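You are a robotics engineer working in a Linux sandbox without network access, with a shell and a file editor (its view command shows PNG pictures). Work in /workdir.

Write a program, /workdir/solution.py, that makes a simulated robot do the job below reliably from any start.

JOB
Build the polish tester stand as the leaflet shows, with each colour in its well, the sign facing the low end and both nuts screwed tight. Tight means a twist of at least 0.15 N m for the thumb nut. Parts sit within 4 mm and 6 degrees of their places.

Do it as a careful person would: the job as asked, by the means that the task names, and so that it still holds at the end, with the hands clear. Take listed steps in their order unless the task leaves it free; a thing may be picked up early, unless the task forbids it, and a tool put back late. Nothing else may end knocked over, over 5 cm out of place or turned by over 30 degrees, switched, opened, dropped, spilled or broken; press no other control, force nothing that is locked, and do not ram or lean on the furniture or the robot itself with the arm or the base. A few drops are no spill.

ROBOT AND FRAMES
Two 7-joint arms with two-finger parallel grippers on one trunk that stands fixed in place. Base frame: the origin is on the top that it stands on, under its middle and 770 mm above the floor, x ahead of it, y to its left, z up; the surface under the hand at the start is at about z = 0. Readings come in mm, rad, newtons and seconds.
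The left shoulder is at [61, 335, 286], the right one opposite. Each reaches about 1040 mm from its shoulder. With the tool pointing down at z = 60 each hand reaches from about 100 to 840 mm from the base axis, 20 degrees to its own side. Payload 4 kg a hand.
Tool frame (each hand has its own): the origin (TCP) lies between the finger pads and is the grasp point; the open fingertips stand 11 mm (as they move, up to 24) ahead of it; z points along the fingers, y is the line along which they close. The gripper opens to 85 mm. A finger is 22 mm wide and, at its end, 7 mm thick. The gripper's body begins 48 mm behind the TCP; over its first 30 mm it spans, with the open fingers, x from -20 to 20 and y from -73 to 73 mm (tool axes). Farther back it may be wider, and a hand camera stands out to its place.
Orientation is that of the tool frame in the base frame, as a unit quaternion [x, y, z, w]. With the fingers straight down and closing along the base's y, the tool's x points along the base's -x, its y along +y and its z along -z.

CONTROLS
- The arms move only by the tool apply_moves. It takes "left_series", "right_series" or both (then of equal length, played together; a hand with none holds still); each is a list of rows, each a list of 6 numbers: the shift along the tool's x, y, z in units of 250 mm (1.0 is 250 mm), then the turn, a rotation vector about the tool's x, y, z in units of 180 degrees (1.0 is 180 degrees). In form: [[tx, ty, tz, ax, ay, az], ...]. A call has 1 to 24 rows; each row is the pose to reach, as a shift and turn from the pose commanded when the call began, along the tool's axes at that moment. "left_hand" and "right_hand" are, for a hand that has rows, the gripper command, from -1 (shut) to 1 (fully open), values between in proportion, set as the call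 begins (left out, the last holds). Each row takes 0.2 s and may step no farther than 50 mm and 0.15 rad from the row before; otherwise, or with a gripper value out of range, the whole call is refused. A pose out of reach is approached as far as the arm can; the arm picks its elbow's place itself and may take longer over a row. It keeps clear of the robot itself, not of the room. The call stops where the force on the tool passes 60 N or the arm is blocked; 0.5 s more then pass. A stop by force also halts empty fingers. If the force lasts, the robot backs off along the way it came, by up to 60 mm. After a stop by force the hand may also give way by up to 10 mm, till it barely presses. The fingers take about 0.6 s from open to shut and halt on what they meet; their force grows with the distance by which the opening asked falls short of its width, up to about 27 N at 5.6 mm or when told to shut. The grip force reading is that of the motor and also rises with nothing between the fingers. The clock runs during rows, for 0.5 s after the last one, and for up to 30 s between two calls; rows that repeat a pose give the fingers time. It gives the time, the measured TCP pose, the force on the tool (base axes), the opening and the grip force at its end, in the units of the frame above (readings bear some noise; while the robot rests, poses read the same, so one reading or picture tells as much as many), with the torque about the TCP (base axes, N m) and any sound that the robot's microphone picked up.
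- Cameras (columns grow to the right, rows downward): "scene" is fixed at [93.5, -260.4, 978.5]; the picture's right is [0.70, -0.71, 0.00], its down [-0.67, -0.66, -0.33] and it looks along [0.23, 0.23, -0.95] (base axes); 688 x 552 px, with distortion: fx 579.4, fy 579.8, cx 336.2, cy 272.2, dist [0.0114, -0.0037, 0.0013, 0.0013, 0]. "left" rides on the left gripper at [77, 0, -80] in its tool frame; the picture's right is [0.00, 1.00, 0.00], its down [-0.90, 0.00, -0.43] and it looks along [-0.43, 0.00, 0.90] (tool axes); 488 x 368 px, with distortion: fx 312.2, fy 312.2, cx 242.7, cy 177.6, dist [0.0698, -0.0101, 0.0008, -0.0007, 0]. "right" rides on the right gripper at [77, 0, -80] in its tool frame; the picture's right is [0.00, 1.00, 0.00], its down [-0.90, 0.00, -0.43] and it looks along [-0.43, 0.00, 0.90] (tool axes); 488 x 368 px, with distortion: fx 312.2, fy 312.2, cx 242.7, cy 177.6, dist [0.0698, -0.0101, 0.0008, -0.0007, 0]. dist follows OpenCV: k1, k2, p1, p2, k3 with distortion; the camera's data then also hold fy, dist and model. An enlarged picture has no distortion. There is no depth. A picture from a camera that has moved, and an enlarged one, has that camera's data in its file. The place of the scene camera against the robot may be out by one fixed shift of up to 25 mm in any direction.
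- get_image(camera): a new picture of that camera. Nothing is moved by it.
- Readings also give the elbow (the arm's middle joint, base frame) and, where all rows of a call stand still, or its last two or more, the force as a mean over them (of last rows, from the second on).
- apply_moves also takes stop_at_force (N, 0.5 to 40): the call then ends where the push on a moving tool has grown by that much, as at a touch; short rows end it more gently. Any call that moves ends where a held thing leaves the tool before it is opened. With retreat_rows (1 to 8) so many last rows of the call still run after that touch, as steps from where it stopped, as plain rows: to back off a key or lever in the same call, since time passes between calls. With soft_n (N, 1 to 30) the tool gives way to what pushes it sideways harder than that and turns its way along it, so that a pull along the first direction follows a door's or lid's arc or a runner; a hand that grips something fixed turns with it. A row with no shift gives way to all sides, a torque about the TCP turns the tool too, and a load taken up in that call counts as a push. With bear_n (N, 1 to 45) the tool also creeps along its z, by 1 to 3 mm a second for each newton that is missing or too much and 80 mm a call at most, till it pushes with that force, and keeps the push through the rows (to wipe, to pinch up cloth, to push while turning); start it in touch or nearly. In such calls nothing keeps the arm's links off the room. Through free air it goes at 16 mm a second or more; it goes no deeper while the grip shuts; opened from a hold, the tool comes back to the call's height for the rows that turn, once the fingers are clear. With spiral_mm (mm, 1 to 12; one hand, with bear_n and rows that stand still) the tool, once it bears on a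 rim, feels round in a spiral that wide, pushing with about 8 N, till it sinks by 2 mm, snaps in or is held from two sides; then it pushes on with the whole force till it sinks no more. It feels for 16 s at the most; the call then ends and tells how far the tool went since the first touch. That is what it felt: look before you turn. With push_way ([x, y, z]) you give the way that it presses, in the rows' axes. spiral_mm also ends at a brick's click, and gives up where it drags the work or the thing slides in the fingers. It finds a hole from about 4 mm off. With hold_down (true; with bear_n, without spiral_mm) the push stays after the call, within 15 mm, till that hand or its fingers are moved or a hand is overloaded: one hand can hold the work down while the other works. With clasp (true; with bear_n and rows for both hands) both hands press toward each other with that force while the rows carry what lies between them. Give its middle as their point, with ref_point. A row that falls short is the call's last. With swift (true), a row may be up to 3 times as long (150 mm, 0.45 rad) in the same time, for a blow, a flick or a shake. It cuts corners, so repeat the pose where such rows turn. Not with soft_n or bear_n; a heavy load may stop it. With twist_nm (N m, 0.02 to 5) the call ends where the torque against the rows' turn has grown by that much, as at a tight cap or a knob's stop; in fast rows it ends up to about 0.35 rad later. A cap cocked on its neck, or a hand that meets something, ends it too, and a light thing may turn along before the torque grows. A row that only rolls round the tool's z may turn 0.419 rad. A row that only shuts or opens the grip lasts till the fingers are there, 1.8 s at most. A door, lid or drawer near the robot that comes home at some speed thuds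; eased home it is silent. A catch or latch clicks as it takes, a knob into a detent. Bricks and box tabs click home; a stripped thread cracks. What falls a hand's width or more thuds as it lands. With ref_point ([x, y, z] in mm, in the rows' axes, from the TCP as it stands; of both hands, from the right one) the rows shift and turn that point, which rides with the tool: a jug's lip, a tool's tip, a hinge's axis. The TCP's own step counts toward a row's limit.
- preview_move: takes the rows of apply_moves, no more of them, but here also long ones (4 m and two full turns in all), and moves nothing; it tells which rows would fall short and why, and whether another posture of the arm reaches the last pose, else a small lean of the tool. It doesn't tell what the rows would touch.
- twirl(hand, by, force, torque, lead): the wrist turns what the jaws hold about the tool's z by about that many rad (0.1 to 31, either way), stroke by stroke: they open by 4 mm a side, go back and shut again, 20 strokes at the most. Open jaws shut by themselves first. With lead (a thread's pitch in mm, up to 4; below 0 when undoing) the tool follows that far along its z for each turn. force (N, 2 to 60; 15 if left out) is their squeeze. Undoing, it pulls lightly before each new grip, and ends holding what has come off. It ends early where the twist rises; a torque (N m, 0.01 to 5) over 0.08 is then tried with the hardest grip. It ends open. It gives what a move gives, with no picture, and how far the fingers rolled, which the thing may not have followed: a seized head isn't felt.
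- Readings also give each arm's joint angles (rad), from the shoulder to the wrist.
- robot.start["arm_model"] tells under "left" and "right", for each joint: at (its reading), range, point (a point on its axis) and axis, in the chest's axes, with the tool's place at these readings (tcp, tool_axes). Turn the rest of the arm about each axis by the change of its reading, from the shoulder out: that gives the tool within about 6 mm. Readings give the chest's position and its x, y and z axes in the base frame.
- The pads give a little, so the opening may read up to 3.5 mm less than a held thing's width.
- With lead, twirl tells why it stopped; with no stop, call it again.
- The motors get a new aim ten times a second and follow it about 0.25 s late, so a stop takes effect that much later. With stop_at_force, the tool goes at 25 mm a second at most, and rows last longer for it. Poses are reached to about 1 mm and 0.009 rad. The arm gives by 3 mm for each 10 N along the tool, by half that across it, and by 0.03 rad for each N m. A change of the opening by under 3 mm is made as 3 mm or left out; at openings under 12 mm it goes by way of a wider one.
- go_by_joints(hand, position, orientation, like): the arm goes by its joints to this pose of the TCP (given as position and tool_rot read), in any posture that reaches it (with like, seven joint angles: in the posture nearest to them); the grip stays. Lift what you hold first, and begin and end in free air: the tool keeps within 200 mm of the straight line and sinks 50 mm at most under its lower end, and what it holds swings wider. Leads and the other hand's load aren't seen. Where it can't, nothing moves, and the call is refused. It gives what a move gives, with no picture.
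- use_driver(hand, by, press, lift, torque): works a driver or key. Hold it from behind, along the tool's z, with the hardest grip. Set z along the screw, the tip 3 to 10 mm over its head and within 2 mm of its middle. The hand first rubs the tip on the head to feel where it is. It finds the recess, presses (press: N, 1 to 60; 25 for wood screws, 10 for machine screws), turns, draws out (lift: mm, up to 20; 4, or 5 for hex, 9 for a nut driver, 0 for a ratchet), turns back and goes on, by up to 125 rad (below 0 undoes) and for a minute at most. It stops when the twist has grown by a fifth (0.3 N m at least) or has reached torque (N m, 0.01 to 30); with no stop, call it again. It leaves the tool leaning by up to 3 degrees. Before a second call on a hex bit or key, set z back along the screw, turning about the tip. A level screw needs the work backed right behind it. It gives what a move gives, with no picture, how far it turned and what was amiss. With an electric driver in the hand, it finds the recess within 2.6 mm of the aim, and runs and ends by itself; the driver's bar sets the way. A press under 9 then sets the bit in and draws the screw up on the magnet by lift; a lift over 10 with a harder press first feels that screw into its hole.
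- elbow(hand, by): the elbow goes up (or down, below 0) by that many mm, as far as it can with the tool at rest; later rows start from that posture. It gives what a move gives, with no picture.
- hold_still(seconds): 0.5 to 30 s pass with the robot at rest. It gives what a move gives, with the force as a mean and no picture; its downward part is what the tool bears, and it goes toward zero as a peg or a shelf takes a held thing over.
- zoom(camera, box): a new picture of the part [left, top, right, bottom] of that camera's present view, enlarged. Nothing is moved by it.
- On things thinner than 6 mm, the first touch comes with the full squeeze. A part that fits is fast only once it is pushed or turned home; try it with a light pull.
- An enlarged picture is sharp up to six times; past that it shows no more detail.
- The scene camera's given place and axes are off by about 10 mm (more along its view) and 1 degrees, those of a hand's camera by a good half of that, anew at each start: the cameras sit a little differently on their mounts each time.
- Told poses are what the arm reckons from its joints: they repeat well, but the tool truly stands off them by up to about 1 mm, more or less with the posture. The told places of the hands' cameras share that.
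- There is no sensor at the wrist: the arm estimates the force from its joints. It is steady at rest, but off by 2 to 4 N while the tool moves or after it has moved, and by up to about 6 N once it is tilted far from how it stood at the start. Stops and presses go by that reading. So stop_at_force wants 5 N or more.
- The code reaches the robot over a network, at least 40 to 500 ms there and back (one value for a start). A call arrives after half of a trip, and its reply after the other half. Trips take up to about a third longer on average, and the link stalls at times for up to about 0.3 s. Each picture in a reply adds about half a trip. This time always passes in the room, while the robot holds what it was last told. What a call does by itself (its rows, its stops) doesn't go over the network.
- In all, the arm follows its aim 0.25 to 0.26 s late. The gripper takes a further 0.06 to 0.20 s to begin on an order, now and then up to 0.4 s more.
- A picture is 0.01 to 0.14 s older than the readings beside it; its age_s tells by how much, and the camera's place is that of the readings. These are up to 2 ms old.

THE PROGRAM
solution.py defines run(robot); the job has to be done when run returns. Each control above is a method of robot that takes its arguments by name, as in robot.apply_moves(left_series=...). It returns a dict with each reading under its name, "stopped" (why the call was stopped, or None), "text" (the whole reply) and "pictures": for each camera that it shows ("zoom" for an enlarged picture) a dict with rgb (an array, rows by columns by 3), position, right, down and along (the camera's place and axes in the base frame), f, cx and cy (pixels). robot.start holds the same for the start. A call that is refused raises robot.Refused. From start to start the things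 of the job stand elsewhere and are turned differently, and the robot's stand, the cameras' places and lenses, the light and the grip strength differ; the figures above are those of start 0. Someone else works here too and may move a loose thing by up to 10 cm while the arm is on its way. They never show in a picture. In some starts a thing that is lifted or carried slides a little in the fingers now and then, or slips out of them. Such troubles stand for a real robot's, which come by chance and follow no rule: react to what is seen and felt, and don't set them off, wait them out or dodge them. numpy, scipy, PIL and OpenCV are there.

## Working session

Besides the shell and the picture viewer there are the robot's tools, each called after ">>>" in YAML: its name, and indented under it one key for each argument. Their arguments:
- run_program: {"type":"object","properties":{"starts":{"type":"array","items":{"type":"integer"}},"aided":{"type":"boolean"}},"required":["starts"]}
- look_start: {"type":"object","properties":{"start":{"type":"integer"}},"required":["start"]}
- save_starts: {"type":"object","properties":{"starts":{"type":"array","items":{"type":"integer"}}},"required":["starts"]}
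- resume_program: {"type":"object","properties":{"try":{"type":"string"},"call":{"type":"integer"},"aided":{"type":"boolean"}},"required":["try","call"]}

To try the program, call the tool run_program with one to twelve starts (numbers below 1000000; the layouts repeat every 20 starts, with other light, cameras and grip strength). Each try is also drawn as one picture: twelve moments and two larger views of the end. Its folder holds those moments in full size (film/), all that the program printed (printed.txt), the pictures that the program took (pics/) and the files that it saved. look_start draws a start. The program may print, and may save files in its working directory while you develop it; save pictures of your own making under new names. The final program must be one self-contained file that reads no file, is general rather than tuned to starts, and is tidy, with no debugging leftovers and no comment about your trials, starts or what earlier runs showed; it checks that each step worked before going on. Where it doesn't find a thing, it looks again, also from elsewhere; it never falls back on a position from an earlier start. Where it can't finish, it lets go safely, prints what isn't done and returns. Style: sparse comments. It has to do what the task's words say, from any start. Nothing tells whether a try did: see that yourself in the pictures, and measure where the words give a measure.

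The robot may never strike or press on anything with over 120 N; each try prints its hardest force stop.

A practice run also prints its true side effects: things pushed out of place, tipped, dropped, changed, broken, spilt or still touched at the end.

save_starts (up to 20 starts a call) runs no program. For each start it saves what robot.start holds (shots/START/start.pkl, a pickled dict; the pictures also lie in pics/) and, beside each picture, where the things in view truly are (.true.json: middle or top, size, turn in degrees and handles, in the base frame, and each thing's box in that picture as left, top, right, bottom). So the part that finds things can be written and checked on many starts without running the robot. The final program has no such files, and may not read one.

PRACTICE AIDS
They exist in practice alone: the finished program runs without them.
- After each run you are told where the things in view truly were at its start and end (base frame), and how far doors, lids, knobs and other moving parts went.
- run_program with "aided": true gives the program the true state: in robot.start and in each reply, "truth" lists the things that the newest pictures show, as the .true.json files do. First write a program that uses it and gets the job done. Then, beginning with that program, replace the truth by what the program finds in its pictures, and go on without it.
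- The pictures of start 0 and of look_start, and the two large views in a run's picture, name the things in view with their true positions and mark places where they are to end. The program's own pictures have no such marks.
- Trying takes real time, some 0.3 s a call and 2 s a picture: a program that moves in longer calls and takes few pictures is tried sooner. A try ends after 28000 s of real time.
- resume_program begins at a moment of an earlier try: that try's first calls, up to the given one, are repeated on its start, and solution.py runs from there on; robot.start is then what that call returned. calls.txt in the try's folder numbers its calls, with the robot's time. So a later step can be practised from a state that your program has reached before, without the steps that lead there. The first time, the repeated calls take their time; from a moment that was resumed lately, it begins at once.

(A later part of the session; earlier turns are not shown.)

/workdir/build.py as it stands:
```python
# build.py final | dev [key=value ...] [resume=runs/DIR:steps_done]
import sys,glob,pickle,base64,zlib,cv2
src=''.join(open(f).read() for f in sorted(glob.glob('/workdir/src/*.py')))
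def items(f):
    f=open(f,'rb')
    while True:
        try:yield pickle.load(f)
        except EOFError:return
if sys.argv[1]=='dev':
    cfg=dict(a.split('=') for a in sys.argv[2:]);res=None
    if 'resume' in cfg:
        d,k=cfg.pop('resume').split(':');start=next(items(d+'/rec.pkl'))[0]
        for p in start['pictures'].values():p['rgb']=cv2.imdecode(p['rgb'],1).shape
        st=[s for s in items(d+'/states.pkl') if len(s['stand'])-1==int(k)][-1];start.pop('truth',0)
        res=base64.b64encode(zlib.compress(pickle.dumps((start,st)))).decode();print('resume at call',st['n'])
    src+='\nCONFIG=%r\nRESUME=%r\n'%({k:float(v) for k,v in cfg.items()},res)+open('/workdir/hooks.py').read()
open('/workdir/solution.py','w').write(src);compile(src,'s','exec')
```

```bash
cd /workdir && cat src/f_arm.py src/g_plan.py
```

```text
# ---------------------------------------------------------------- the arms

class Setback(Exception):
    """A step failed in a way that another attempt may mend."""


class Slip(Setback):
    def __init__(self, part):
        super().__init__("it slipped out of the fingers")
        self.part = part


@lru_cache
def hand_balls(gap, shut):
    """Balls (x, y, z, radius) that cover the hand: its fingers open to gap, reaching as far as they do at width shut."""
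    g, tip, own = gap / 2, fingertip(shut), fingertip(gap)
    joint, knuckle = np.array([g + 25.5, own - 51]), np.array([np.interp(gap, [0, 40, 85], [55, 61, 62]), np.interp(gap, [0, 85], [-63, -87])])
    finger = [(x, g + 3.5, tip - 3.5 - d, 3.5) for x in (-7.5, 0, 7.5) for d in (0, 7, 15, 24, 33)]
    finger += [(x, g + 10, own - d, 5) for x in (-4, 4) for d in (14, 22, 30, 37)]
    finger += [(x, g + y, own - d, 6.5) for x in (-8, 8) for y, d in ((9, 44), (17, 45))]
    finger += [(x, *p, 8) for x in (-7, 7) for p in np.linspace(joint, knuckle, 4)]
    finger += [(x, *p, 6) for x in (-14, 14) for p in np.linspace((g + 8, own - 46), (13, -72), 3)]
    body = [(0, y, -68, 20) for y in (-16, 0, 16)] + [(0, y, -92, 25) for y in (-22, 22)] + [(-46, y, z, 19) for y in (-6, 6) for z in (-88, -104)]
    body += [(77, 0, -84, 21), (55, 0, -95, 12), (0, 0, -120, 42), (55, -25, -170, 32), (55, 25, -170, 32)]
    body += [(0, 0, z, 48) for z in (-160, -200, -240, -280, -315)]
    return np.array(finger + [(x, -y, z, r) for x, y, z, r in finger] + body, float)


def paced(poses, step, swing):
    """Rows along a path, none longer than step (mm) or swing (rad), easing in and out."""
    u = np.r_[0, np.cumsum([max(d / step, w / swing) for d, w in map(apart, poses, poses[1:])])]
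    weights = np.r_[0.5, np.ones(int(np.ceil(u[-1] - 1))), 0.5] if u[-1] > 0.5 else np.ones(1)
    at_rows = np.interp(np.cumsum(weights) / weights.sum() * u[-1], u + 1e-9 * np.arange(len(u)), np.arange(len(u)))
    return [between(poses[k], poses[k + 1], s - k) for s in at_rows for k in [min(int(s), len(u) - 2)]]


class Arm:
    def __init__(self, robot, hand):
        self.robot, self.hand, self.side = robot, hand, 1 if hand == "left" else -1
        model = robot.start["arm_model"][hand]
        P = np.array(model["point"], float)
        self.shoulder = np.r_[P[0, :2], P[1, 2]] + robot.start["chest position"]
        self.upper, self.fore, self.tool = (np.linalg.norm(b - a) for a, b in ((P[1], P[3]), (P[3], P[5]), (P[5], model["tcp"])))
        self.signs = np.array([-self.side, 1, self.side, 1, self.side, 1, self.side])
        self.other = self.held = self.grasp = self.leg = None
        self.watching, self.axis = False, None
        self.note(robot.start)
        picture = robot.start["pictures"][hand]
        self.camera = inv(self.T) @ camera_pose(picture)
        self.lens = picture["f"], np.array([picture["cx"], picture["cy"]]), np.array(picture["rgb"].shape[1::-1])
        self.mount, self.wood = np.eye(4), None

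    def note(self, reply):
        read = lambda name: np.array(reply[self.hand + "_" + name], float)
        self.T = pose(read("position"), Rotation.from_quat(read("tool_rot")).as_matrix())
        self.joints, self.gap = read("joint angles") * self.signs, float(read("finger_gap"))
        self.force, self.torque, self.elbow = read("ft_force"), read("torque"), read("elbow")
        self.aim = self.T
        self.carry_along()
        return reply

    def carry_along(self):
        if self.held:
            self.held.T = self.T @ self.grasp

    # ---- kinematics, with the elbow up

    def solve(self, T):
        """Joint angles for a pose or a stack of them, and how far (rad) they are from the nearest limit."""
        w = T[..., :3, 3] - self.tool * T[..., :3, 2] - self.shoulder
        a1, r = np.arctan2(w[..., 1], w[..., 0]), np.hypot(w[..., 0], w[..., 1])
        a4 = np.arccos(np.clip((r ** 2 + w[..., 2] ** 2 - self.upper ** 2 - self.fore ** 2) / (2 * self.upper * self.fore), -1, 1))
        a2 = np.arctan2(r, w[..., 2]) - np.arctan2(self.fore * np.sin(a4), self.upper + self.fore * np.cos(a4))
        c, s, C, S = np.cos(a1), np.sin(a1), np.cos(a2 + a4), np.sin(a2 + a4)
        forearm = np.stack([c * C, s * C, -S, -s, c, 0 * c, c * S, s * S, C], -1).reshape(*a1.shape, 3, 3)
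        R = forearm @ T[..., :3, :3]
        a5, a6, a7 = np.arctan2(R[..., 1, 2], R[..., 0, 2]), np.arccos(np.clip(R[..., 2, 2], -1, 1)), np.arctan2(-R[..., 2, 1], R[..., 2, 0])
        slack = np.min([2.1 - abs(a1), 2.1 - abs(a2), 2.49 - a4, a4 - 0.3, 2.4 - abs(a5),
                        2.0 - a6, a6 - 0.25, 2.92 - abs(a7), r / 500 - 0.28], 0)
        return np.stack([a1, a2, 0 * a1, a4, a5, a6, a7], -1), slack

    def forward(self, a):
        return (at(*self.shoulder) @ rz(a[0]) @ ry(a[1]) @ at(z=self.upper) @ ry(a[3]) @ at(z=self.fore)
                @ rz(a[4]) @ ry(a[5]) @ rz(a[6] + np.pi) @ at(z=self.tool))

    def limb(self, poses):
        """Points along the forearm and the upper arm, from the wrist up, for a stack of poses."""
        a = self.solve(poses)[0]
        elbow = self.shoulder + self.upper * np.c_[np.cos(a[:, 0]) * np.sin(a[:, 1]), np.sin(a[:, 0]) * np.sin(a[:, 1]), np.cos(a[:, 1])]
        wrist = poses[:, :3, 3] - self.tool * poses[:, :3, 2]
        return np.concatenate([np.linspace(wrist, elbow, 6, axis=1), np.linspace(elbow, self.shoulder + 0 * elbow, 6, axis=1)[:, 1:4]], 1)

    def links(self, T=None):
        """The post, the upper arm, the forearm and the hand as bodies, where they are or at a pose."""
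        T, elbow = (self.T, self.elbow) if T is None else (T, self.limb(T[None])[0, 5])
        ends = (self.shoulder, elbow), (elbow, place(T, (0, 0, -self.tool)))
        limbs = [Body(LINK, pose(a, turn(swing_to(UP, unit(b - a))))) for a, b in ends]
        return [Body(SHOULDER_POST, at(*self.shoulder[:2])), *limbs, Body(HAND, T)]

    def balls(self, poses):
        """Centres and radii of balls that cover the arm, the hand and its load at some poses."""
        poses, B = np.array(poses), np.array([(0, 0, -25, 65), (15, 0, -100, 90), (20, 0, -175, 75), (0, 0, -245, 55)], float)
        if self.held:
            B = np.r_[B, [[*place(self.grasp, self.held.shape.middle), self.held.shape.radius]]]
        P = np.concatenate([carry(poses, B[:, :3]), self.limb(poses)], 1)
        return P.reshape(-1, 3), np.tile(np.r_[B[:, 3], np.full(9, 55)], len(poses))

    def spacing(self, poses, others=None):
        """How far the arm, at any of these poses, keeps from the other one, where that is or at any of those."""
        (P, r), (Q, s) = self.balls(poses), self.other.balls([self.other.T] if others is None else others)
        return (np.linalg.norm(P[:, None] - Q, axis=-1) - r[:, None] - s).min()

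    def lowest(self, T):
        """The height of the lowest point of the hand and what it holds, at a pose or a stack of them."""
        B = hand_balls(60.0, 0.0)
        if self.held:
            B = np.r_[B, np.pad(carry(self.grasp, self.held.shape.edges[::3, 0]), ((0, 0), (0, 1)))]
        return (T[..., 2, :3] @ B[:, :3].T - B[:, 3]).min(-1) + T[..., 2, 3]

    def sweep(self, A, B):
        """A path between two poses on which every joint turns evenly and the height changes evenly."""
        a, b = self.solve(A)[0], self.solve(B)[0]
        if A is self.T or abs(a[6]) > 2.6:
            a[6] = self.joints[6] + wrap(a[6] - self.joints[6])
        s = np.linspace(0, 1, 4 + int(max(4 * np.abs(b - a).max(), apart(A, B)[0] / 45)))
        path = [self.forward(a + (b - a) * t) for t in s]
        for T, t in zip(path, s):
            T[2, 3] = max(T[2, 3] - 40, A[2, 3] * (1 - t) + B[2, 3] * t)
        return [A, *path[1:-1], B]

    # ---- moving

    def play(self, rows, gap=None, **options):
        """Runs through poses. Rows count from the robot's last aim, which is kept track of. Returns why it stopped early, if it did."""
        for k in range(0, len(rows), 24):
            steps, last = [inv(self.aim) @ T for T in rows[k:k + 24]], rows[k:k + 24][-1]
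            call = {self.hand + "_series": [np.r_[D[:3, 3] / 250, turn_of(D) / np.pi].tolist() for D in steps]}
            if gap is not None and k == 0:
                call[self.hand + "_hand"] = float(np.clip(gap / 42.6 - 1, -1, 1))
            reply = self.note(self.robot.apply_moves(**call, **options))
            if self.held and (self.gap < self.leg.width - 5 or "left the tool" in (reply["stopped"] or "")):
                part, self.held = self.held, None
                part.forget()
                self.grip(max(self.gap, opening(self.leg.width)))
                raise Slip(part)
            distance, angle = apart(self.T, last)
            astray = distance > 7 or angle > 0.06
            if not reply["stopped"] and (not astray or "out of reach" in reply["text"]):
                self.aim = last
            if reply["stopped"] or astray:
                return reply["stopped"] or "it fell short"
        return None

    def go(self, *legs, gap=None, brisk=False):
        """Moves along paths one after another; a path is a pose or a list of poses."""
        pace, rows = (70, 0.25) if brisk and not self.held else (44, 0.135), [self.aim]
        for leg in legs:
            path = [rows[-1], *(leg if isinstance(leg, list) else [leg])]
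            if len(rows) == 1 or np.dot(apart(path[0], path[-1]), (1, 100)) > 0.5:
                rows += paced(path, *pace)
        why = self.play(rows[1:] + rows[-1:], gap, **({"swift": True} if pace[0] > 50 else {}))
        if why:
            reached, aimed = (np.argmin([np.dot(apart(T, row), (1, 200)) for row in rows]) for T in (self.T, self.aim))
            self.play(paced([self.aim, *rows[max(min(reached, aimed) - 2, 0):aimed + 1][::-1]], 44, 0.135))
            raise Setback(f"the {self.hand} arm stopped: {why}")
        self.aim = between(self.aim, self.T, 0.3)

    def feel(self, T, force=7.0, step=5.0):
        """Moves straight to a pose unless something is in the way. Returns whether something was."""
        n = int(np.clip(np.ceil(max(np.divide(apart(self.aim, T), (step, 0.05)))), 1, 24))
        return bool(self.play([between(self.aim, T, (k + 1) / n) for k in range(n)], stop_at_force=force))

    def grip(self, gap):
        self.play([self.aim], gap)

    def wiggle(self, sweeps):
        """Bears lightly on what the load has met and slides it to and fro by each of the sweeps, till it sinks. Tells if it did."""
        height, down = self.T[2, 3], at(z=-2.5) @ self.aim
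        for sweep in sweeps:
            self.play([at(*sweep * k / 3) @ down for k in (0, 1, 2, 3, 3, 2, 1, 0, -1, -2, -3, -3, -2, -1, 0, 1, 0)])
            if self.T[2, 3] < height - 1.4:
                return True
        return False

    def roll(self, T, gap):
        """Opens the fingers, then rolls the tool about its axis to a pose."""
        angle = turn_of(inv(self.aim) @ T)[2]
        rows = [self.aim @ rz(a) for a in np.r_[0, 0, np.linspace(0, angle, 2 + int(abs(angle) / 0.41))]]
        if self.play(rows + paced([rows[-1], T], 10, 0.1), gap):
            raise Setback("the fingers met something")

    def tighten(self, torque):
        """Gives what is between the fingers a short turn. Tells if it resisted with this torque."""
        return "torque asked" in (self.note(self.robot.twirl(hand=self.hand, by=0.8, force=25, torque=torque))["stopped"] or "")

    @property
    def sag(self):
        """How much lower the elbow is than it could be."""
        return self.shoulder[2] + self.upper * np.cos(self.solve(self.T)[0][1]) - self.elbow[2]

    @property
    def is_cramped(self):
        return self.sag > 45 or abs(self.joints[2]) > 1.0

    def straighten(self):
        """Brings the arm back to its plain posture with the elbow up. The tool ends where it is."""
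        if self.sag > 45:
            self.note(self.robot.elbow(hand=self.hand, by=round(self.sag)))
        if abs(self.joints[2]) > 0.6:
            with suppress(self.robot.Refused):
                self.note(self.robot.go_by_joints(hand=self.hand, position=self.T[:3, 3].tolist(), like=(self.solve(self.T)[0] * self.signs).tolist(),
                                                  orientation=Rotation.from_matrix(self.T[:3, :3]).as_quat().tolist()))

    # ---- looking

    def look(self, points=None, margin=12.0):
        """A picture of everything in view, or an enlarged one of some points with a margin (mm) round them."""
        f, centre, size = self.lens
        lo, hi = np.zeros(2), size.astype(float)
        if points is not None:
            Q = carry(inv(self.T @ self.camera @ self.mount), points)
            uv, pad = f * Q[:, :2] / np.maximum(Q[:, 2:], 20) + centre, f * margin / np.maximum(Q[:, 2:], 20)
            a, b = np.clip((uv - pad).min(0), 0, size), np.clip((uv + pad).max(0), 0, size)
            half = size / 2 * np.clip(((b - a) / size).max(), 0.2, 1)
            middle = np.clip((a + b) / 2, half, size - half)
            lo, hi = middle - half, middle + half
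        picture = self.robot.zoom(camera=self.hand, box=[int(round(v)) for v in (*lo, *hi)])["pictures"]["zoom"]
        self.T = camera_pose(picture) @ inv(self.camera)
        self.carry_along()
        fingers = [Body(finger_shape(round(arm.gap)), arm.T) for arm in (self, self.other)]
        view = View(picture, self.mount, fingers + self.links()[:2] + self.other.links())
        view.arm, view.wood = self, wood_tone(view, tone(WOOD) if self.wood is None else self.wood, self.wood is not None)
        if self.wood is None:
            self.wood = view.wood
        return view


# ---------------------------------------------------------------- choosing grips

BACK = 40.0          # the hand comes and goes along its fingers from this far
PLAY = 14.0          # the fingers open this much wider than what they take

# Where a part may be taken: a point between the pads, the closing axis, the width there,
# how far the fingertips may reach past the point (best first) and a price.
X, Y = np.eye(3)[:2]
HOLDS = {SIDE: [((0, POST_Y, 134), X, 10, [30, 23, 17], 0), ((0, 0, 54), X, 10, [8], 0.8),
                ((0, POST_Y, 90), Y, 24, [2, -2, -5], 1.5), ((0, POST_Y, 120), Y, 24, [2, -3.5], 2.0)],
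         BRACE: [((x, 0, 22), Y, 8, [13], abs(x) / 80) for x in (0, -16, 16)] + [((x, 0, 17.5), UP, 35, [1.5, -3], 1) for x in (-25, 25)],
         TRAY: [((x, 0, 7.5), Y, 44, [5, 2], abs(x) / 60) for x in (0, -22, 22)] + [((x, 0, 7.5), UP, 15, [0], 1) for x in (-22, 22)],
         SIGN: [((0, 0, 38), Y, 8, [14], 0), ((0, 0, 28), X, 80.4, [6, 3, -3], 1.5)],
         BOTTLE: [((0, 0, 58), Y, 18, [12, 5], 0), ((0, 0, 19), Y, 31, [10, 4], 0.7)],
         NUT: [((0, 0, 11), Y, 25.5, [4, 1, -2], 0)]}


def opening(width):
    return min(width + PLAY, 85.0)


@lru_cache
def grips_of(shape):
    """Tool poses in the part's frame, their widths and their prices."""
    grips = []
    for point, axis, width, depths, price in HOLDS[shape]:
        shut, wide = hand_balls(width + 1.6, width), hand_balls(opening(width), width)
        pad = np.array([(x - 10.5, 0, fingertip(width) - z - 0.5) for x in range(22) for z in range(36)])
        for rank, depth in enumerate(depths):
            for y in (axis, -axis):
                for a in rad(np.arange(-180, 180, 15)):
                    z = turn(y * a) @ (Y if axis is UP else -UP)
                    G = pose(point + z * (depth - fingertip(width)), np.c_[np.cross(y, z), y, z])
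                    free = all((shape.distance(carry(G @ at(z=-back), B[:, :3])) - B[:, 3]).min() > 0.3
                               for B, back in ((shut, 0), (wide, 0), (wide, 15)))
                    if free and np.sum(shape.distance(carry(G, pad)) < 0) > 40:
                        camera_behind = shape is SIDE and G[1, 0] > 0.5
                        grips.append((G, width, price + 0.25 * rank + 0.3 * abs(a) + 0.6 * camera_behind))
    return tuple(np.array(column) for column in zip(*grips))


def clearance(P, radii, bodies):
    """How far balls at points P (..., 3) keep from the table and from the bodies."""
    radii = np.broadcast_to(radii, P.shape[:-1]).ravel()
    P = P.reshape(-1, 3)
    least = min((P[:, 2] - radii).min(), 60.0)
    for body in bodies:
        near = np.linalg.norm(P - body.middle, axis=1) - radii < body.shape.radius + least
        if near.any():
            least = min(least, (body.shape.distance(carry(inv(body.T), P[near])) - radii[near]).min())
    return least


def room_for(arm, poses, gap, width, bodies):
    """How far the hand and the forearm keep from everything at these poses. The bulky parts must keep 3 mm more."""
    poses, B = np.array(poses), hand_balls(gap, width)
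    P = np.concatenate([carry(poses, B[:, :3]), arm.limb(poses)[:, :6]], 1)
    return clearance(P, np.r_[B[:, 3] + 3 * (B[:, 3] > 10), np.full(6, 55)], bodies)


def stations(T):
    """The poses that a hand passes as it takes a thing or leaves it."""
    return np.array([T, T @ at(z=-BACK), at(z=45) @ T, T @ at(z=-BACK / 2), at(z=20) @ T, at(z=90) @ T, at(z=50) @ T @ at(z=-BACK)])


def twins(shape, T):
    """Poses that look the same as T, as far as they offer other grips."""
    if shape not in ROUND:
        return [T] if shape in (SIDE, SIGN) else [T, T @ rz(np.pi)]
    if abs(T[2, 2]) > 0.95:
        return [T @ rz(a) for a in rad(np.arange(0, 180, 15))]
    return [T @ rz(np.arctan2(T[2, 1], T[2, 0]))]


class Leg:
    """One pick and place: the part is taken at start and left at end, which is its seat or a spot on the table."""

    def __init__(self, arm, G, width, start, end, final, price):
        self.arm, self.G, self.width, self.start, self.end, self.final, self.price = arm, G, width, start, end, final, price


def plan(arms, shape, source, goals, spots, bodies, whim, allowed=None):
    """The first leg of the cheapest way from source to one of the goals, which may lead over one or two of the spots. None if there is no way."""
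    G, widths, prices = grips_of(shape)
    groups = [twins(shape, source), [twin for T in goals for twin in twins(shape, T)]] + [twins(shape, T) for T in spots]
    owner = np.concatenate([[k] * len(group) for k, group in enumerate(groups)]).astype(int)
    placings = np.array([T for group in groups for T in group])
    tools = placings[None] @ G[:, None]
    B = hand_balls(40.0, 20.0)
    B = B[B[:, 3] > 10]
    lowest = (tools[..., 2, :3] @ B[:, :3].T - B[:, 3]).min(-1) + tools[..., 2, 3]
    tilt = np.arccos(np.clip(-tools[..., 2, 2], -1, 1))
    cost = []
    for arm in arms:
        slack = np.min([arm.solve(T)[1] for T in (tools, tools @ at(z=-BACK), at(z=45) @ tools)], 0)
        ease = tilt ** 2 + 0.6 * tilt + 0.06 / (np.abs(slack) + 0.04) + 0.8 * (arm.solve(at(z=170) @ tools)[1] < 0)
        cost.append(np.where((slack > 0) & (lowest > 3) & (tilt < 1.6), ease, np.inf))
    cost = np.array(cost)
    if allowed is not None:
        cost[:, :, owner == 1] += np.where(allowed(G), 0, np.inf)[:, None]
    price = prices + np.array([[0.15 * arm.watching] for arm in arms]) + whim(2, 1) + whim(2, len(G))
    checked = np.zeros(cost.shape, bool)
    for _ in range(900):
        total, stops = cheapest(cost, owner, price, len(groups))
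        if not np.isfinite(total):
            return None
        fresh = [s for s in stops if not checked[s]]
        if not fresh:
            (h, g, start), (_, _, end) = stops[:2]
            return Leg(arms[h], G[g], widths[g], placings[start], placings[end], owner[end] == 1, total)
        for h, g, k in fresh:
            room = room_for(arms[h], stations(tools[g, k]), opening(widths[g]), widths[g], bodies)
            cost[h, g, k] += 1.2 / room if room > 0.8 else np.inf
            checked[h, g, k] = True
    return None


def cheapest(cost, owner, price, count):
    """The cheapest chain of grips from group 0 to group 1 of the placings, as (price, [(hand, grip, placing), ...])."""
    flat, price = cost.reshape(-1, cost.shape[2]), price.ravel()
    reach, trail, best = np.r_[0, np.full(count - 1, np.inf)], [[] for _ in range(count)], (np.inf, [])
    for _ in range(3 if count > 2 else 1):
        taking = flat + reach[owner]
        taken = taking.argmin(1)
        leaving = (taking.min(1) + price)[:, None] + flat
        grip, value = leaving.argmin(0), leaving.min(0)
        reach, before, trail = np.full(count, np.inf), trail, [[] for _ in range(count)]
        for k in np.argsort(-value):
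            if np.isfinite(value[k]) and owner[k] > 0:
                hand, g = divmod(grip[k], cost.shape[1])
                reach[owner[k]] = value[k]
                trail[owner[k]] = before[owner[taken[grip[k]]]] + [(hand, g, taken[grip[k]]), (hand, g, k)]
        best = min(best, (reach[1], trail[1]), key=lambda way: way[0])
        reach[1] = np.inf
        reach += 2.0
    return best
```

```bash
cd /workdir && cat src/e_scene.py hooks.py
```

```text
# ---------------------------------------------------------------- what stands where

COLOURS = (("red", "orange", "yellow"), ("green", "blue", "purple"))     # front and back row, left to right from the gold strip
TABLE_LO, TABLE_HI, CELL = np.array([40.0, -640.0]), np.array([700.0, 620.0]), 10.0


def sight_base(view, like):
    """The base as one picture alone shows it near a pose, or None."""
    near = like[:2, 3]
    _, T = search([view], [Body(BASE, UPRIGHT, "brown")], heading(like) + rad(np.arange(-12, 13, 2.0)), near - 45, near + 45, count=1)[0]
    base = Body(BASE, T)
    toward = pose(base.middle, turn(swing_to(UP, unit(view.T[:3, 3] - base.middle))))
    snap([view], [base], toward, lattice((14, 1.4), (14, 1.4), (32, 4), yaw=(3, 1.5)))
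    snap([view], [base], toward, lattice((3, 0.75), (3, 0.75), (9, 3), yaw=(2, 0.5)))
    fit([view], [base], [Freedom([base], base.T, 10, 2)], reaches=(2, 1))
    snap([view], [base], base.T, lattice((12, 0.6), (12, 0.6)))
    fit([view], [base], [Freedom([base], base.T, 10, 2)], reaches=(2, 1, 0.5))
    share, count = agreement([view], base)
    return base if share > 0.5 and count > 300 else None


class Scene:
    def __init__(self):
        self.base = Body(BASE, None, "brown", "base")
        self.leaflet = Body(LEAFLET, None, "white", "leaflet")
        self.boards = [Body(shape, None, "board", "board") for shape in BOARDS]
        self.parts = [Body(TRAY, None, "pink", "tray") for _ in range(2)] + [Body(SIGN, None, "black", "sign")]
        self.parts += [Body(BOTTLE, None, c, c + " tester") for row in COLOURS for c in row]
        self.parts += [Body(SIDE, None, "white", "side") for _ in range(2)] + [Body(BRACE, None, "white", "brace")]
        self.parts += [Body(NUT, None, "gold", "nut") for _ in range(2)]
        self.stand, self.racks, self.bare = [self.base], [], None
        self.order = self.read_leaflet()

    def read_leaflet(self):
        """Gives each part its slot and the bodies that take it. Returns the parts in the order of the leaflet's steps."""
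        sides, trays, testers = self.of(SIDE), self.of(TRAY), {p.colour: p for p in self.of(BOTTLE)}
        both = [(side, np.array([x, 0, 0])) for side, x in zip(sides, (-SPAN, SPAN))]
        steps = [(side, at(p[0], 0, FLOOR_Z), []) for side, p in both]
        steps += [(self.of(BRACE)[0], at(0, NOTCH_Y, FLOOR_Z + NOTCH_Z - 8.2), both)]
        steps += [(tray, at(0, y, FLOOR_Z + z), both) for tray, y, z in zip(trays, PEG_Y, STEP_Z)]
        steps += [(testers[colour], at(x, y, FLOOR_Z + z + WELL_Z), [(tray, np.zeros(3))])
                  for row, tray, y, z in zip(COLOURS, trays, PEG_Y, STEP_Z) for colour, x in zip(row, WELLS)]
        steps += [(self.of(SIGN)[0], at(0, POST_Y, FLOOR_Z + POST_Z), both)]
        steps += [(nut, at(p[0], POST_Y, FLOOR_Z + POST_Z + 8), [(side, np.zeros(3))]) for nut, (side, p) in zip(self.of(NUT), both)]
        for part, slot, mates in steps:
            part.slot, part.mates = slot, mates
        return [step[0] for step in steps]

    def todo(self):
        return [part for part in self.order if part not in self.stand]

    @property
    def centre(self):
        """The middle of the space that the stand takes."""
        return np.r_[(300, 0) if self.base.T is None else self.base.T[:2, 3], 105]

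    def of(self, shape):
        return [p for p in self.parts if p.shape is shape]

    def known(self, *but):
        """The things above board height whose places are known."""
        return [b for b in [self.base, self.leaflet, *self.parts] if b.T is not None and b not in but]

    def fixtures(self):
        """What the hands must keep away from at any height: the robot's posts and whatever borders the work place."""
        out = [Body(MAST, UPRIGHT), Body(SHOULDER_POST, at(60, 330)), Body(SHOULDER_POST, at(60, -330))]
        y = self.centre[1] + np.array([-365, 365])
        if all(b.T is not None for b in self.boards):
            y = np.concatenate([b.points[:, 1] for b in self.boards])
        out += [Body(CLUTTER, at(y=y.max())), Body(CLUTTER, at(y=y.min()) @ rz(np.pi))]
        out += [Body(SHELF, at(y=y.max() + 600)), Body(SHELF, at(y=y.min() - 485))]
        if self.leaflet.T is not None:
            top = place(self.leaflet.T, (0, 320, 0))
            out += [self.leaflet, Body(WALL, at(top[0] + 10, top[1]) @ rz(-QUARTER))]
        return out

    def obstacles(self, *but):
        return self.known(self.leaflet, *but) + self.racks + [b for b in self.boards if b.T is not None] + self.fixtures()

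    def ground(self, p):
        """The height of the top under point p."""
        on_board = any(b.T is not None and b.shape.distance(place(inv(b.T), [p[0], p[1], 4])) < 3 for b in self.boards)
        return BOARD_Z if on_board else 0.0

    def is_resting(self, body):
        """Whether a body lies flat on the table or a board, in one of its usual ways."""
        usual = any(abs(abs(body.T[2, :3]) @ abs(rest[2, :3]) - 1) < (0.02 if body.shape is SIDE else 0.004) for rest in RESTS[body.shape])
        return usual and body.heights[0] < BOARD_Z + 4

    # ---- loose things

    def settle(self, body, views, others):
        """Fits a body that lies about where it is thought to. Returns how well its edges agree."""
        level, slack = body.T[2, 2] > 0.95 and self.is_resting(body), 6 + body.shape.radius / 6
        if body.shape is SIDE and level:
            snap(views, [body], body.T, lattice((7, 1), (7, 1.4), pitch=(10, 1), yaw=(2, 2)), others)
            freedom = body.T, (4, 4, 0.7), (0.5, 3, 3)
        else:
            spin = (0, 1) if abs(body.T[2, 2]) > 0.95 and body.shape in ROUND else (min(12, 450 / body.shape.radius), 70 / body.shape.radius)
            snap(views, [body], body.frame, lattice((slack, 1), (slack, 1), yaw=spin), others)
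            freedom = body.frame, (4, 4, 0.7 if level else 2.5), (1.5, 1.5, 4) if level else 5
        fit(views, [body], [Freedom([body], *freedom)], others, (2, 1, 0.5))
        if body.shape not in ROUND:
            snap(views, [body], body.T, lattice(**{"y" if body.shape is SIDE else "x": (slack, 0.4)}), others)
            fit(views, [body], [Freedom([body], body.frame, 0.5, 0.3)], others, (1, 0.5))
        share, count = agreement(views, body, others)
        return share * count / (count + 10)

    def locate(self, body, views, lo=TABLE_LO, hi=TABLE_HI):
        """Looks for a body between lo and hi and sets its pose if it is there."""
        shape, found, sure = body.shape, [], 0.33
        others = self.known(body, self.leaflet)
        hiding = self.known(body) if body.colour == "white" else [b for b in others if b is not self.base]
        for k, rest in enumerate([UPRIGHT] if shape is NUT else RESTS[shape]):
            T = resting(shape, rest)
            trial = Body(shape, at(z=BOARD_Z / 2) @ T, body.colour)
            found += [(score * (0.85 if k else 1), motion @ T)
                      for score, motion in search(views, [trial], headings_for(shape, T), lo, hi, hiding, count=3)]
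        found = sorted((f for f in found if self.is_possible(place(f[1], shape.middle))), key=lambda f: -f[0])
        for score, T in found[:5]:
            if score > max(0.7 * found[0][0], 0.15):
                trial = Body(shape, at(z=self.ground(place(T, shape.middle))) @ T)
                if shape in (TRAY, SIGN, BRACE):
                    snap(views, [trial], trial.T, lattice((50, 1.5), (5, 1.2), (5, 1.2) if abs(T[2, 2]) < 0.5 else (0, 1)), others)
                merit = np.sqrt(score * self.settle(trial, views, others))
                if merit > sure:
                    body.T, sure = trial.T, merit

    def is_possible(self, p):
        """Whether a loose thing can have its middle at p: not behind the leaflet, nor inside the base or a fixture."""
        if self.leaflet.T is not None:
            x, _, z = place(inv(self.leaflet.T), p)
            if z < 5 and abs(x) < 260:
                return False
        return all(b.gap_to([p]) > 0 for b in [self.base, *self.fixtures()])

    def rediscover(self, part, views, near):
        """Finds a part that may lie in any way near a point, on or against other things, from pictures taken all round it."""
        others, part.T, sure = self.known(part, self.leaflet), None, 0.42
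        self.locate(part, views, near[:2] - 150, near[:2] + 150)
        poses = [] if part.T is None else [part.T]
        part.T = None
        if np.linalg.norm((self.seat(part)[:3, 3] - near)[:2]) < 120:
            poses.append(self.seat(part))
        for T in poses + guess_poses(views, part, self.known(part) + self.racks, near):
            trial = Body(part.shape, T, part.colour)
            for reach in (8, 3):
                snap(views, [trial], trial.frame, lattice(*[(reach, reach / 6)] * 3), others)
                fit(views, [trial], [Freedom([trial], trial.frame, 4, 6)], others, (reach / 2, reach / 3, 1, 0.7))
            shown = [presence(view, trial, others) for view in views]
            merit = likeness(views, trial, others, 0.8) * min(1, 0.5 + 2 * np.mean([p for p in shown if p is not None] or [0]))
            if merit > sure and self.is_possible(trial.middle):
                part.T, sure = trial.T, merit + 0.03

    def study(self, part, views):
        """Tries the ways in which a part may rest where it was seen. The last picture is a close one. Returns how well it agrees."""
        shape, others, eye = part.shape, self.known(part, self.leaflet), views[0].T[:3, 3]
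        if not self.is_resting(part):
            fit(views, [part], [Freedom([part], part.frame, 2, 2)], others, (2.5, 1.5, 0.8, 0.5))
            return agreement(views[-1:], part, others, 0.8)[0]
        poses = [part.T]
        if shape is NUT:
            poses += [at(*part.middle[:2]) @ rz(a) @ resting(NUT, rest) for rest in RESTS[NUT]
                      for a in (rad(np.arange(0, 360, 20)) if abs(rest[2, 2]) < 0.5 else [0])]
        trials = []
        for T in poses:
            trial = Body(shape, T)
            for level in (0, BOARD_Z):
                ray = part.middle - eye
                height = trial.middle[2] - trial.heights[0] + level
                shifted = Body(shape, at(*(eye + ray * (height - eye[2]) / ray[2] - trial.middle)) @ T)
                odd = level != self.ground(shifted.middle)
                trials.append((self.settle(shifted, views, others) * (0.85 if odd else 1), shifted))
        best = max(trials, key=lambda t: t[0])[1]
        fit(views[-1:], [best], [Freedom([best], best.frame, (2, 2, 0.2), (0.3, 0.3, 2))], others, (1.5, 0.8, 0.5))
        part.T = best.T
        return agreement(views[-1:], best, others)[0]

    def refit(self, part, views, frame):
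        """Fits a part that may have slid and turned in the x-z plane of a frame. Returns how well its edges agree."""
        others, best, found = self.known(part, self.leaflet), 0, part.T
        for pitch in (None, 0, -5, 5, -10, 10, -16, 16, -24, 24):
            trial = Body(part.shape, moved(frame, [0, 0, 0, 0, rad(pitch or 0), 0]) @ part.T)
            if pitch is not None:
                snap(views, [trial], frame, lattice(x=(22, 1), z=(34, 1), pitch=(4, min(2.0, 50 / part.shape.radius))), others)
            fit(views, [trial], [Freedom([trial], frame, (2, 0.7, 2), (0.5, 1.5, 0.5))], others, (1.5, 1, 0.6, 0.5))
            slide = np.linalg.norm(place(trial.T @ inv(part.T), frame[:3, 3]) - frame[:3, 3])
            share = likeness(views, trial, others) - (0 if pitch is None else 0.03 + 0.002 * abs(pitch)) - 0.003 * slide
            if share > max(best, 0.3):
                best, found = share, trial.T
            if best > 0.66 and pitch is not None:
                break
        part.T = found
        return best

    def locate_group(self, members, views, headings, lo=TABLE_LO, hi=TABLE_HI):
        """Looks for bodies that stand in a fixed way to each other, given as (body, pose in the group). Tells if they were found."""
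        others, sure = self.known(*(b for b, _ in members)), 0.25
        group = [Body(b.shape, T, b.colour) for b, T in members]
        for score, motion in search(views, group, headings, lo, hi, others, 5.0, 3):
            trial = [Body(b.shape, motion @ b.T) for b in group]
            snap(views, trial, trial[0].frame, lattice((14, 1.4), (14, 1.4), yaw=(3, 0.75)), others)
            fit(views, trial, [Freedom(trial, trial[0].frame, (4, 4, 0.7), (0.2, 0.2, 3))], others, (2, 1))
            merit = np.sqrt(max(score, 0) * np.mean([agreement(views, b, others + trial, 1.0)[0] for b in trial]))
            if merit > sure:
                sure = merit
                for (body, _), found in zip(members, trial):
                    body.T = found.T
        return sure > 0.25

    def find_all(self, views):
        """Finds whatever has no place yet."""
        if self.leaflet.T is None:
            self.locate_group([(self.leaflet, resting(LEAFLET, rx(rad(55))))], views, rad(np.arange(-120, -59, 2.0)), (500, -400), (850, 400))
        for board, shape, places in zip(self.boards, (BRACE, SIDE), ([(0, 34)], [(40, 40), (95, 40)])):
            racked = [(part, at(*xy, BOARD_Z)) for part, xy in zip(self.of(shape), places)]
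            if board.T is None and self.locate_group([(board, UPRIGHT), *racked], views, rad(np.arange(0, 360, 4.0))):
                self.racks += [Body(RACKS[shape], board.T @ T) for _, T in racked]
        for part in self.parts:
            if part.T is None:
                self.locate(part, views)

    def update(self, view, held=None):
        """Looks again for each loose part in view that isn't where it was."""
        for part in self.parts:
            if part.T is not None and part not in (held, *self.stand):
                shown = presence(view, part, self.known(part, self.leaflet))
                if shown is not None and shown < 0.12:
                    part.forget()
        for part in self.parts:
            if part.T is None and part.last is not None:
                self.locate(part, [view], part.last[:2] - 140, part.last[:2] + 140)

    def map_table(self, views):
        """Notes how far each cell of the table is from anything that the pictures don't show as bare wood."""
        evidence = Evidence(views, TABLE_LO, TABLE_HI, CELL, self.known())
        bare = evidence.level("wood", 0) + evidence.level("board", 0) > 0.6
        self.bare = CELL * cv2.distanceTransform(np.pad(bare.astype(np.uint8), 1), cv2.DIST_L2, 3)[1:-1, 1:-1]

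    def spots_for(self, part):
        """Poses in which a part could be left on a free piece of a board or of the table, the best first."""
        P = np.dstack([TABLE_LO + CELL * np.indices(self.bare.shape)[::-1].transpose(1, 2, 0), 0 * self.bare])
        gaps = lambda bodies, z: np.min([b.shape.distance(carry(inv(b.T), P + z * UP)) for b in bodies if b.T is not None] + [0 * self.bare + 70], 0)
        things, off_board = self.known(part) + self.racks + self.fixtures(), gaps(self.boards, BOARD_Z / 2)
        room, spots = np.minimum(gaps(things, 14), gaps(things, 45)), []
        levels = {BOARD_Z: np.where(off_board < -3, room, 0), 0.0: np.min([room, off_board + 15, self.bare - 10], 0)}
        for rest in STANCES[part.shape]:
            turns = [0] if part.shape in ROUND and rest is UPRIGHT else rad(np.arange(0, 360, 30))
            for T in [rz(a) @ resting(part.shape, rest) for a in turns]:
                outline = cv2.convexHull(np.rint(carry(T, part.shape.edges[:, 0])[:, :2] / CELL + 12).astype(np.int32))
                footprint = cv2.fillConvexPoly(np.zeros((25, 25), np.uint8), outline, 1)
                fits = np.array([cv2.erode(level.astype(np.float32), footprint, borderValue=0) for level in levels.values()])
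                merit = np.where(fits.max(0) > 20, fits.max(0) - 0.08 * np.linalg.norm(P - self.base.middle, axis=2), -np.inf)
                for _ in range(3 if len(turns) > 1 else 7):
                    cell = np.unravel_index(merit.argmax(), merit.shape)
                    if np.isfinite(merit[cell]):
                        spots.append((merit[cell] + 100 * (rest is UPRIGHT), at(*P[cell][:2], list(levels)[fits[:, cell[0], cell[1]].argmax()]) @ T))
                    merit[np.linalg.norm(P - P[cell], axis=2) < 130] = -np.inf
        return [T for _, T in sorted(spots, key=lambda spot: -spot[0])]

    # ---- the stand

    def set_stand(self):
        """Sets the base level on the table and each fitted part in its slot."""
        T = at(*self.base.T[:2, 3]) @ rz(heading(self.base.T))
        for body in self.stand:
            body.T = T @ body.slot

    def fit_stand(self, views, slack):
        """Fits the stand, each part of it with a little play. Returns how well the edges agree, or None if few are in view."""
        others = self.known(self.leaflet, *self.stand)
        self.set_stand()
        snap(views, self.stand, self.base.frame, lattice((slack, slack / 10), (slack, slack / 10), yaw=(slack / 3, slack / 12)), others)
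        play = [Freedom([b], b.T, (0.4, 0.4, 0.15), (0.1, 0.5 if b.shape is SIDE else 0.1, 0.2)) for b in self.stand[1:]]
        fit(views, self.stand, [Freedom(self.stand, self.base.frame, (3, 3, 0.8), (0.15, 0.15, 1.5)), *play], others, (2, 1, 0.6, 0.5))
        return self.stand_agreement(views, 80)

    def stand_agreement(self, views, least):
        shares, counts = np.array([agreement(views, b, self.known(self.leaflet)) for b in self.stand]).T
        return shares @ counts / counts.sum() if counts.sum() > least else None

    def line_up(self, view):
        """Corrects the pose of a far camera by how the stand lies in its picture. Tells if the picture is fit for use."""
        others, trial = self.known(self.leaflet, *self.stand), [Body(b.shape, b.T) for b in self.stand]
        toward = pose(self.base.middle + 60 * UP, view.T[:3, :3])
        snap([view], trial, toward, lattice((9, 0.6), (9, 0.6)), others)
        view.T = self.base.T @ inv(trial[0].T) @ view.T
        fit([view], self.stand, [Freedom([view], toward, 2, 0.15)], others, (1.5, 1, 0.7))
        return (self.stand_agreement([view], 15) or 0) > 0.35

    def follow_stand(self, view):
        """Finds the stand again in a wide picture, also if it has been moved. Tells if that worked."""
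        before = self.base.T
        for _ in range(2):
            shown = self.fit_stand([view], 9.0)
            colour = presence(view, self.base, self.known(self.leaflet, *self.stand))
            if shown is not None and shown > (0.42 if colour is None or colour > 0.2 else 0.6):
                return True
            near, headings = before[:2, 3], heading(before) + rad(np.arange(-60, 61, 3.0))
            self.locate_group([(b, b.slot) for b in self.stand], [view], headings, near - 140, near + 140)
        self.base.T = before
        self.set_stand()
        return False

    def seat(self, part):
        """Where a part belongs, going by the bodies that take it."""
        T = self.base.T @ part.slot
        offsets = [place(inv(T) @ mate.T @ inv(mate.slot) @ part.slot, p) - p for mate, p in part.mates if mate in self.stand]
        if not offsets:
            return T
        swing = (offsets[-1][1] - offsets[0][1]) / (2 * SPAN)
        return T @ at(*np.mean(offsets, 0)[:2]) @ rz(swing)

    def is_home(self, part):
        """Whether a part sits in its place. A nut may still be high on its stud."""
        D = part.points - carry(nearest_twin(part.shape, self.seat(part), part.T), part.shape.edges[:, 0])
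        return np.abs(D[:, :2]).max() < 3.5 and np.abs(D[:, 2]).max() < (12 if part.shape is NUT else 3.5)

    def is_in_the_way(self, part):
        """Whether a part lies loose on the stand."""
        if part in self.stand or part.T is None or self.is_home(part):
            return False
        return (np.abs(carry(inv(self.base.T), part.points)[:, :2]) < (95, 78)).all(1).any()

    def is_pinned(self, part):
        """Whether a part fitted later holds this one down."""
        return any(b.gap_to(part.points + 4 * UP) < -1 for b in self.order[self.order.index(part) + 1:] if b in self.stand)

    def neighbour(self, part):
        """The loose part nearest to one, if it is close enough to keep a hand from it."""
        gaps = {p: p.gap_to(part.points) for p in self.todo() if p is not part and p.T is not None}
        return min((p for p in gaps if gaps[p] < 50), key=gaps.get, default=None)

    def verify(self, part, views):
        """Counts a part to the stand if the pictures show it in its place. If they don't, it is loose or lost. Tells which."""
        seat = part.T = self.seat(part)
        others, seated = self.known(part, self.leaflet), Body(part.shape, seat)
        fit(views, [seated], [Freedom([seated], seated.frame, 0.4, 0.15)], others, (1.5, 1, 0.6, 0.5))
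        share = self.refit(part, views, part.frame @ pose(R=seat[:3, :3]) @ rz(QUARTER * (part.shape is SIDE)))
        if likeness(views, seated, others) > share - 0.06:
            part.T = seated.T
        shown = [p for p in (presence(view, part, others) for view in views) if p is not None]
        coloured = max(shown or [1]) > 0.1 or (share > 0.6 and part.shape is not BOTTLE)
        fitted = share > 0.35 and coloured and self.is_home(part) and part.T[2, 3] < seat[2, 3] + 3
        self.stand = [b for b in self.stand if b is not part] + [part] * bool(fitted)
        if fitted:
            part.T = seat
        elif share < 0.5 or not coloured:
            part.forget()
        return fitted


# ================= dev hooks
import pickle, time, base64, zlib, traceback
np.set_printoptions(precision=1, suppress=True, linewidth=200)
class Stop(BaseException): pass
def pack(r):
    r = dict(r)
    if r.get('pictures'):
        r['pictures'] = {k: dict(p, rgb=cv2.imencode('.png', np.asarray(p['rgb'], np.uint8))[1]) for k, p in r['pictures'].items()}
    return r
def unpack(r):
    r = dict(r)
    if r.get('pictures'):
        r['pictures'] = {k: dict(p, rgb=cv2.imdecode(p['rgb'], 1)) for k, p in r['pictures'].items()}
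    return r
class Dev: n = 0; t = 0; out = None; job = None; setbacks = 0; t0 = time.time(); text = ''
def log(*a):
    if Dev.out: print('[%d %.0fs]' % (Dev.n, Dev.t), *a, file=Dev.out, flush=True)
class Recorder:
    def __init__(s, robot, start): s.robot, s.start, s.Refused, s.f = robot, start, robot.Refused, open('rec.pkl', 'wb')
    def __getattr__(s, name):
        def call(**k):
            if time.time() - Dev.t0 > CONFIG.get('minutes', 70) * 60: raise Stop('time')
            t0 = time.time(); r = getattr(s.robot, name)(**k); r['real'] = time.time() - t0; Dev.n += 1; Dev.t = r.get('t', Dev.t)
            pickle.dump((Dev.n, name, k, pack(r)), s.f); s.f.flush()
            extra = [l for l in r['text'].split('\n') if l and not l.startswith(('left_', 'right_', 't:', 'chest'))]
            extra = [l for l in extra if 'joints allow' not in l]; Dev.text = ' / '.join(extra)[:300]
            if name == 'twirl': log(r['stopped'], [r[k['hand'] + x] for x in ('_position', '_finger_gap', '_ft_force', '_torque')], r[k['hand'] + '_joint angles'][-1], [t['centre'] for t in r.get('truth', []) if 'nut' in t['name']])
            if name not in ('zoom', 'apply_moves') or any('sound' in l or 'heard' in l or 'reach' in l or 'left the' in l for l in extra): log(name, ' / '.join(extra)[:400])
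            return r
        return call
def bodies_of(sc): return [sc.base, sc.leaflet, *sc.boards, *sc.parts]
def state_of(job):
    sc = job.scene; B = bodies_of(sc)
    return dict(n=Dev.n, bare=sc.bare, B=[(b.T, b.last) for b in B], stand=[B.index(b) for b in sc.stand], racks=[(r.shape is RACKS[SIDE], r.T) for r in sc.racks],
                arms=[{k: getattr(a, k) for k in ('T', 'aim', 'elbow', 'joints', 'gap', 'mount', 'wood', 'watching', 'axis', 'camera', 'force', 'torque')} for a in job.arms])
def restore(job, st):
    sc = job.scene; B = bodies_of(sc); Dev.n = st['n']; sc.bare = st.get('bare', np.zeros((127, 67), np.float32))
    for b, v in zip(B, st['B']): b.T, b.last = v[:2]
    sc.stand = [B[k] for k in st['stand']]; sc.racks = [Body(RACKS[SIDE if k else BRACE], T) for k, T in st['racks']]
    for a, v in zip(job.arms, st['arms']): a.__dict__.update(v)
def six(T): return '(%.1f %.1f %.1f | %.1f %.1f %.1f)' % (*T[:3, 3], *np.degrees(turn_of(T)))
def spy(cls, name, before=None, after=None):
    f = getattr(cls, name)
    def g(*a, **k):
        c = before(*a, **k) if before else None
        r = f(*a, **k)
        if after: after(c, r, *a, **k)
        return r
    setattr(cls, name, g)
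def r2(v): return v if v is None else '%.2f' % v
def off_seat(p): return six(inv(nearest_twin(p.shape, Dev.job.scene.seat(p), p.T)) @ p.T) if p.T is not None else None
def advancing(j, p):
    if p is not getattr(Dev, 'part', None): log('=====', p.name)
    Dev.part = p
spy(Job, 'advance', advancing)
def checkpoint(c, r, j, *a):
    if Dev.out:
        with open('states.pkl', 'ab') as f: pickle.dump(state_of(j), f)
    log('checkpoint', len(j.scene.stand) - 1)
    if len(j.scene.stand) - 1 >= CONFIG.get('steps', 99): raise Stop('steps')
spy(Job, 'confirm', None, checkpoint); spy(Looker, 'survey', None, checkpoint)
spy(Looker, 'calibrate', None, lambda c, r, j, w, cl: log('calibrate', r, *[six(a.mount) for a in j.arms], six(j.scene.base.T), r2(agreement(cl, j.scene.base)[0])))
spy(Scene, 'find_all', None, lambda c, r, s, v: log('found', *['%s %s' % (b.name[:4], None if b.T is None else '%s/%.1f' % (b.middle.round().astype(int), b.T[2, 2])) for b in [s.leaflet, *s.boards, *s.parts]]))
spy(Job, 'choose', None, lambda c, l, j, p, f: log('plan', p.name, l.arm.hand, 'w%d' % l.width, six(l.G), 'tilts', np.degrees(np.arccos(np.clip(-np.array([(l.start @ l.G)[2, 2], (l.end @ l.G)[2, 2]]), -1, 1))).round(), l.final, r2(l.price)))
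spy(Scene, 'study', lambda s, p, v: p.T, lambda c, r, s, p, v: log('study', r2(r), six(inv(c) @ p.T), p.middle, r2(p.T[2, 2])))
spy(Job, 'fit_load', lambda j, a, v: a.grasp, lambda c, r, j, a, v: log('load', r2(r), six(a.leg.G @ a.grasp)))
spy(Scene, 'fit_stand', lambda s, *a: s.base.T, lambda c, r, s, *a: log('stand', r2(r), six(inv(c) @ s.base.T), *['%s%s' % (b.name[0], (inv(s.base.T @ b.slot) @ b.T)[:2, 3]) for b in s.stand[1:] if b.shape in (SIDE, TRAY)]))
def felt(c, r, a, T, *k):
    p = a.held
    log('feel', r, 'to go %.1f' % apart(a.T, T)[0], 'F', a.force - c, off_seat(p) if p and a.leg.final else '', 'q3 %.2f' % a.joints[2])
spy(Arm, 'feel', lambda a, *k: a.force, felt)
spy(Arm, 'wiggle', lambda a, f: (a.T, Dev.n), lambda c, r, a, f: log('wiggle', r, Dev.n - c[1], (a.T[:3, 3] - c[0][:3, 3]) @ Dev.job.scene.base.T[:3, :3], a.force))
def refitted(c, r, s, p, v, f):
    if not any(a.held is p for a in Dev.job.arms): log('refit', p.name, r2(r), off_seat(p), [r2(agreement([w], p, s.known(p, s.leaflet))[0]) for w in v], [r2(presence(w, p, s.known(p, s.leaflet))) for w in v])
spy(Scene, 'refit', None, refitted)
spy(Scene, 'verify', None, lambda c, r, s, p, v: r or log('VERIFY FAILED', p.name))
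spy(Scene, 'rediscover', lambda *a: time.process_time(), lambda c, r, s, p, *a: log('rediscover', p.name, None if p.T is None else (p.middle, six(p.T)), '%.0f s' % (time.process_time() - c)))
spy(Mover, 'park', None, lambda c, r, j, a, *k, **kk: log('park', a.hand, a.T[:3, 3], k[1:] and k[1]))
spy(Looker, 'inspect', lambda j: log('===== inspect'))
def played(c, r, a, rows, gap=None, **k):
    if 'twist_nm' in k: log('stroke', r, 'torque %.2f -> %.2f' % (c[0][2], a.torque[2]), 'rolled %.2f' % turn_of(inv(c[1]) @ a.T)[2], a.force, 'gap %.1f' % a.gap)
    if k.get('stop_at_force') == 12: log('lead-in', r, a.force)
spy(Arm, 'play', lambda a, *k, **kk: (a.torque, a.T), played)
spy(Scene, 'line_up', lambda s, v: v.T, lambda c, r, s, v: log('line_up', r, r2(s.stand_agreement([v], 15)), (place(v.T @ inv(c), s.base.middle) - s.base.middle) @ v.T[:3, :3], [r2(agreement([v], b, s.known())[0]) for b in s.stand[:4]]))
spy(Job, 'aim', None, lambda c, r, j, a: log('   part vs seat', off_seat(a.held)))
spy(Arm, 'grip', None, lambda c, r, a, g: log('grip %.0f -> %.1f' % (g, a.gap)))
spy(Body, 'forget', lambda b: log('forget', b.name))
spy(Scene, 'locate', None, lambda c, r, s, b, *a: b.last is not None and log('locate', b.name, None if b.T is None else (b.middle, r2(b.T[2, 2]))))
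def setback(j):
    Dev.setbacks += 1; log('SETBACK', traceback.format_exc().strip().split('\n')[-1])
    if Dev.setbacks >= CONFIG.get('setbacks', 99): raise Stop('setbacks')
spy(Mover, 'withdraw', setback)
def made(c, r, j, robot):
    Dev.job = j; Dev.dropped = set(); Dev.rng = np.random.default_rng(int(abs(robot.start['left_position'][0]) * 10))
    if Dev.state: restore(j, Dev.state); j.survey = lambda: None
spy(Mover, '__init__', None, made)
plain_follow = Mover.follow
def dropping(j, arm, route, gap):
    p = arm.held
    if p and p not in Dev.dropped:
        Dev.dropped.add(p)
        if Dev.rng.random() < CONFIG.get('drop', 0):
            path = [T for leg in route for T in leg]; k = Dev.rng.integers(1, len(path))
            arm.go(path[:k + 1]); log('DROP', p.name, p.middle)
            arm.held = None; arm.go(path[k:k + 3], gap=opening(arm.leg.width)); arm.held = p; arm.grip(0)
    plain_follow(j, arm, route, gap)
Mover.follow = dropping
plain_run = run
def run(robot):
    start, Dev.state = robot.start, None
    if RESUME:
        start, Dev.state = pickle.loads(zlib.decompress(base64.b64decode(RESUME)))
        for p in start['pictures'].values(): p['rgb'] = np.zeros(p['rgb'], np.uint8)
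    Dev.out = open('log.txt', 'w'); Dev.t0 = time.time(); rec = Recorder(robot, start)
    pickle.dump((pack(start), Dev.state), rec.f)
    try: plain_run(rec)
    except Stop as e: print('dev stop', e)
    except Exception: log(traceback.format_exc()); raise
    finally: log('END real %.0f s' % (time.time() - Dev.t0))
```

```bash
cd /workdir && cp -r src tmp/src_017 && python3 build.py dev steps=99 setbacks=20 minutes=170 && nproc
```

```text
2
```

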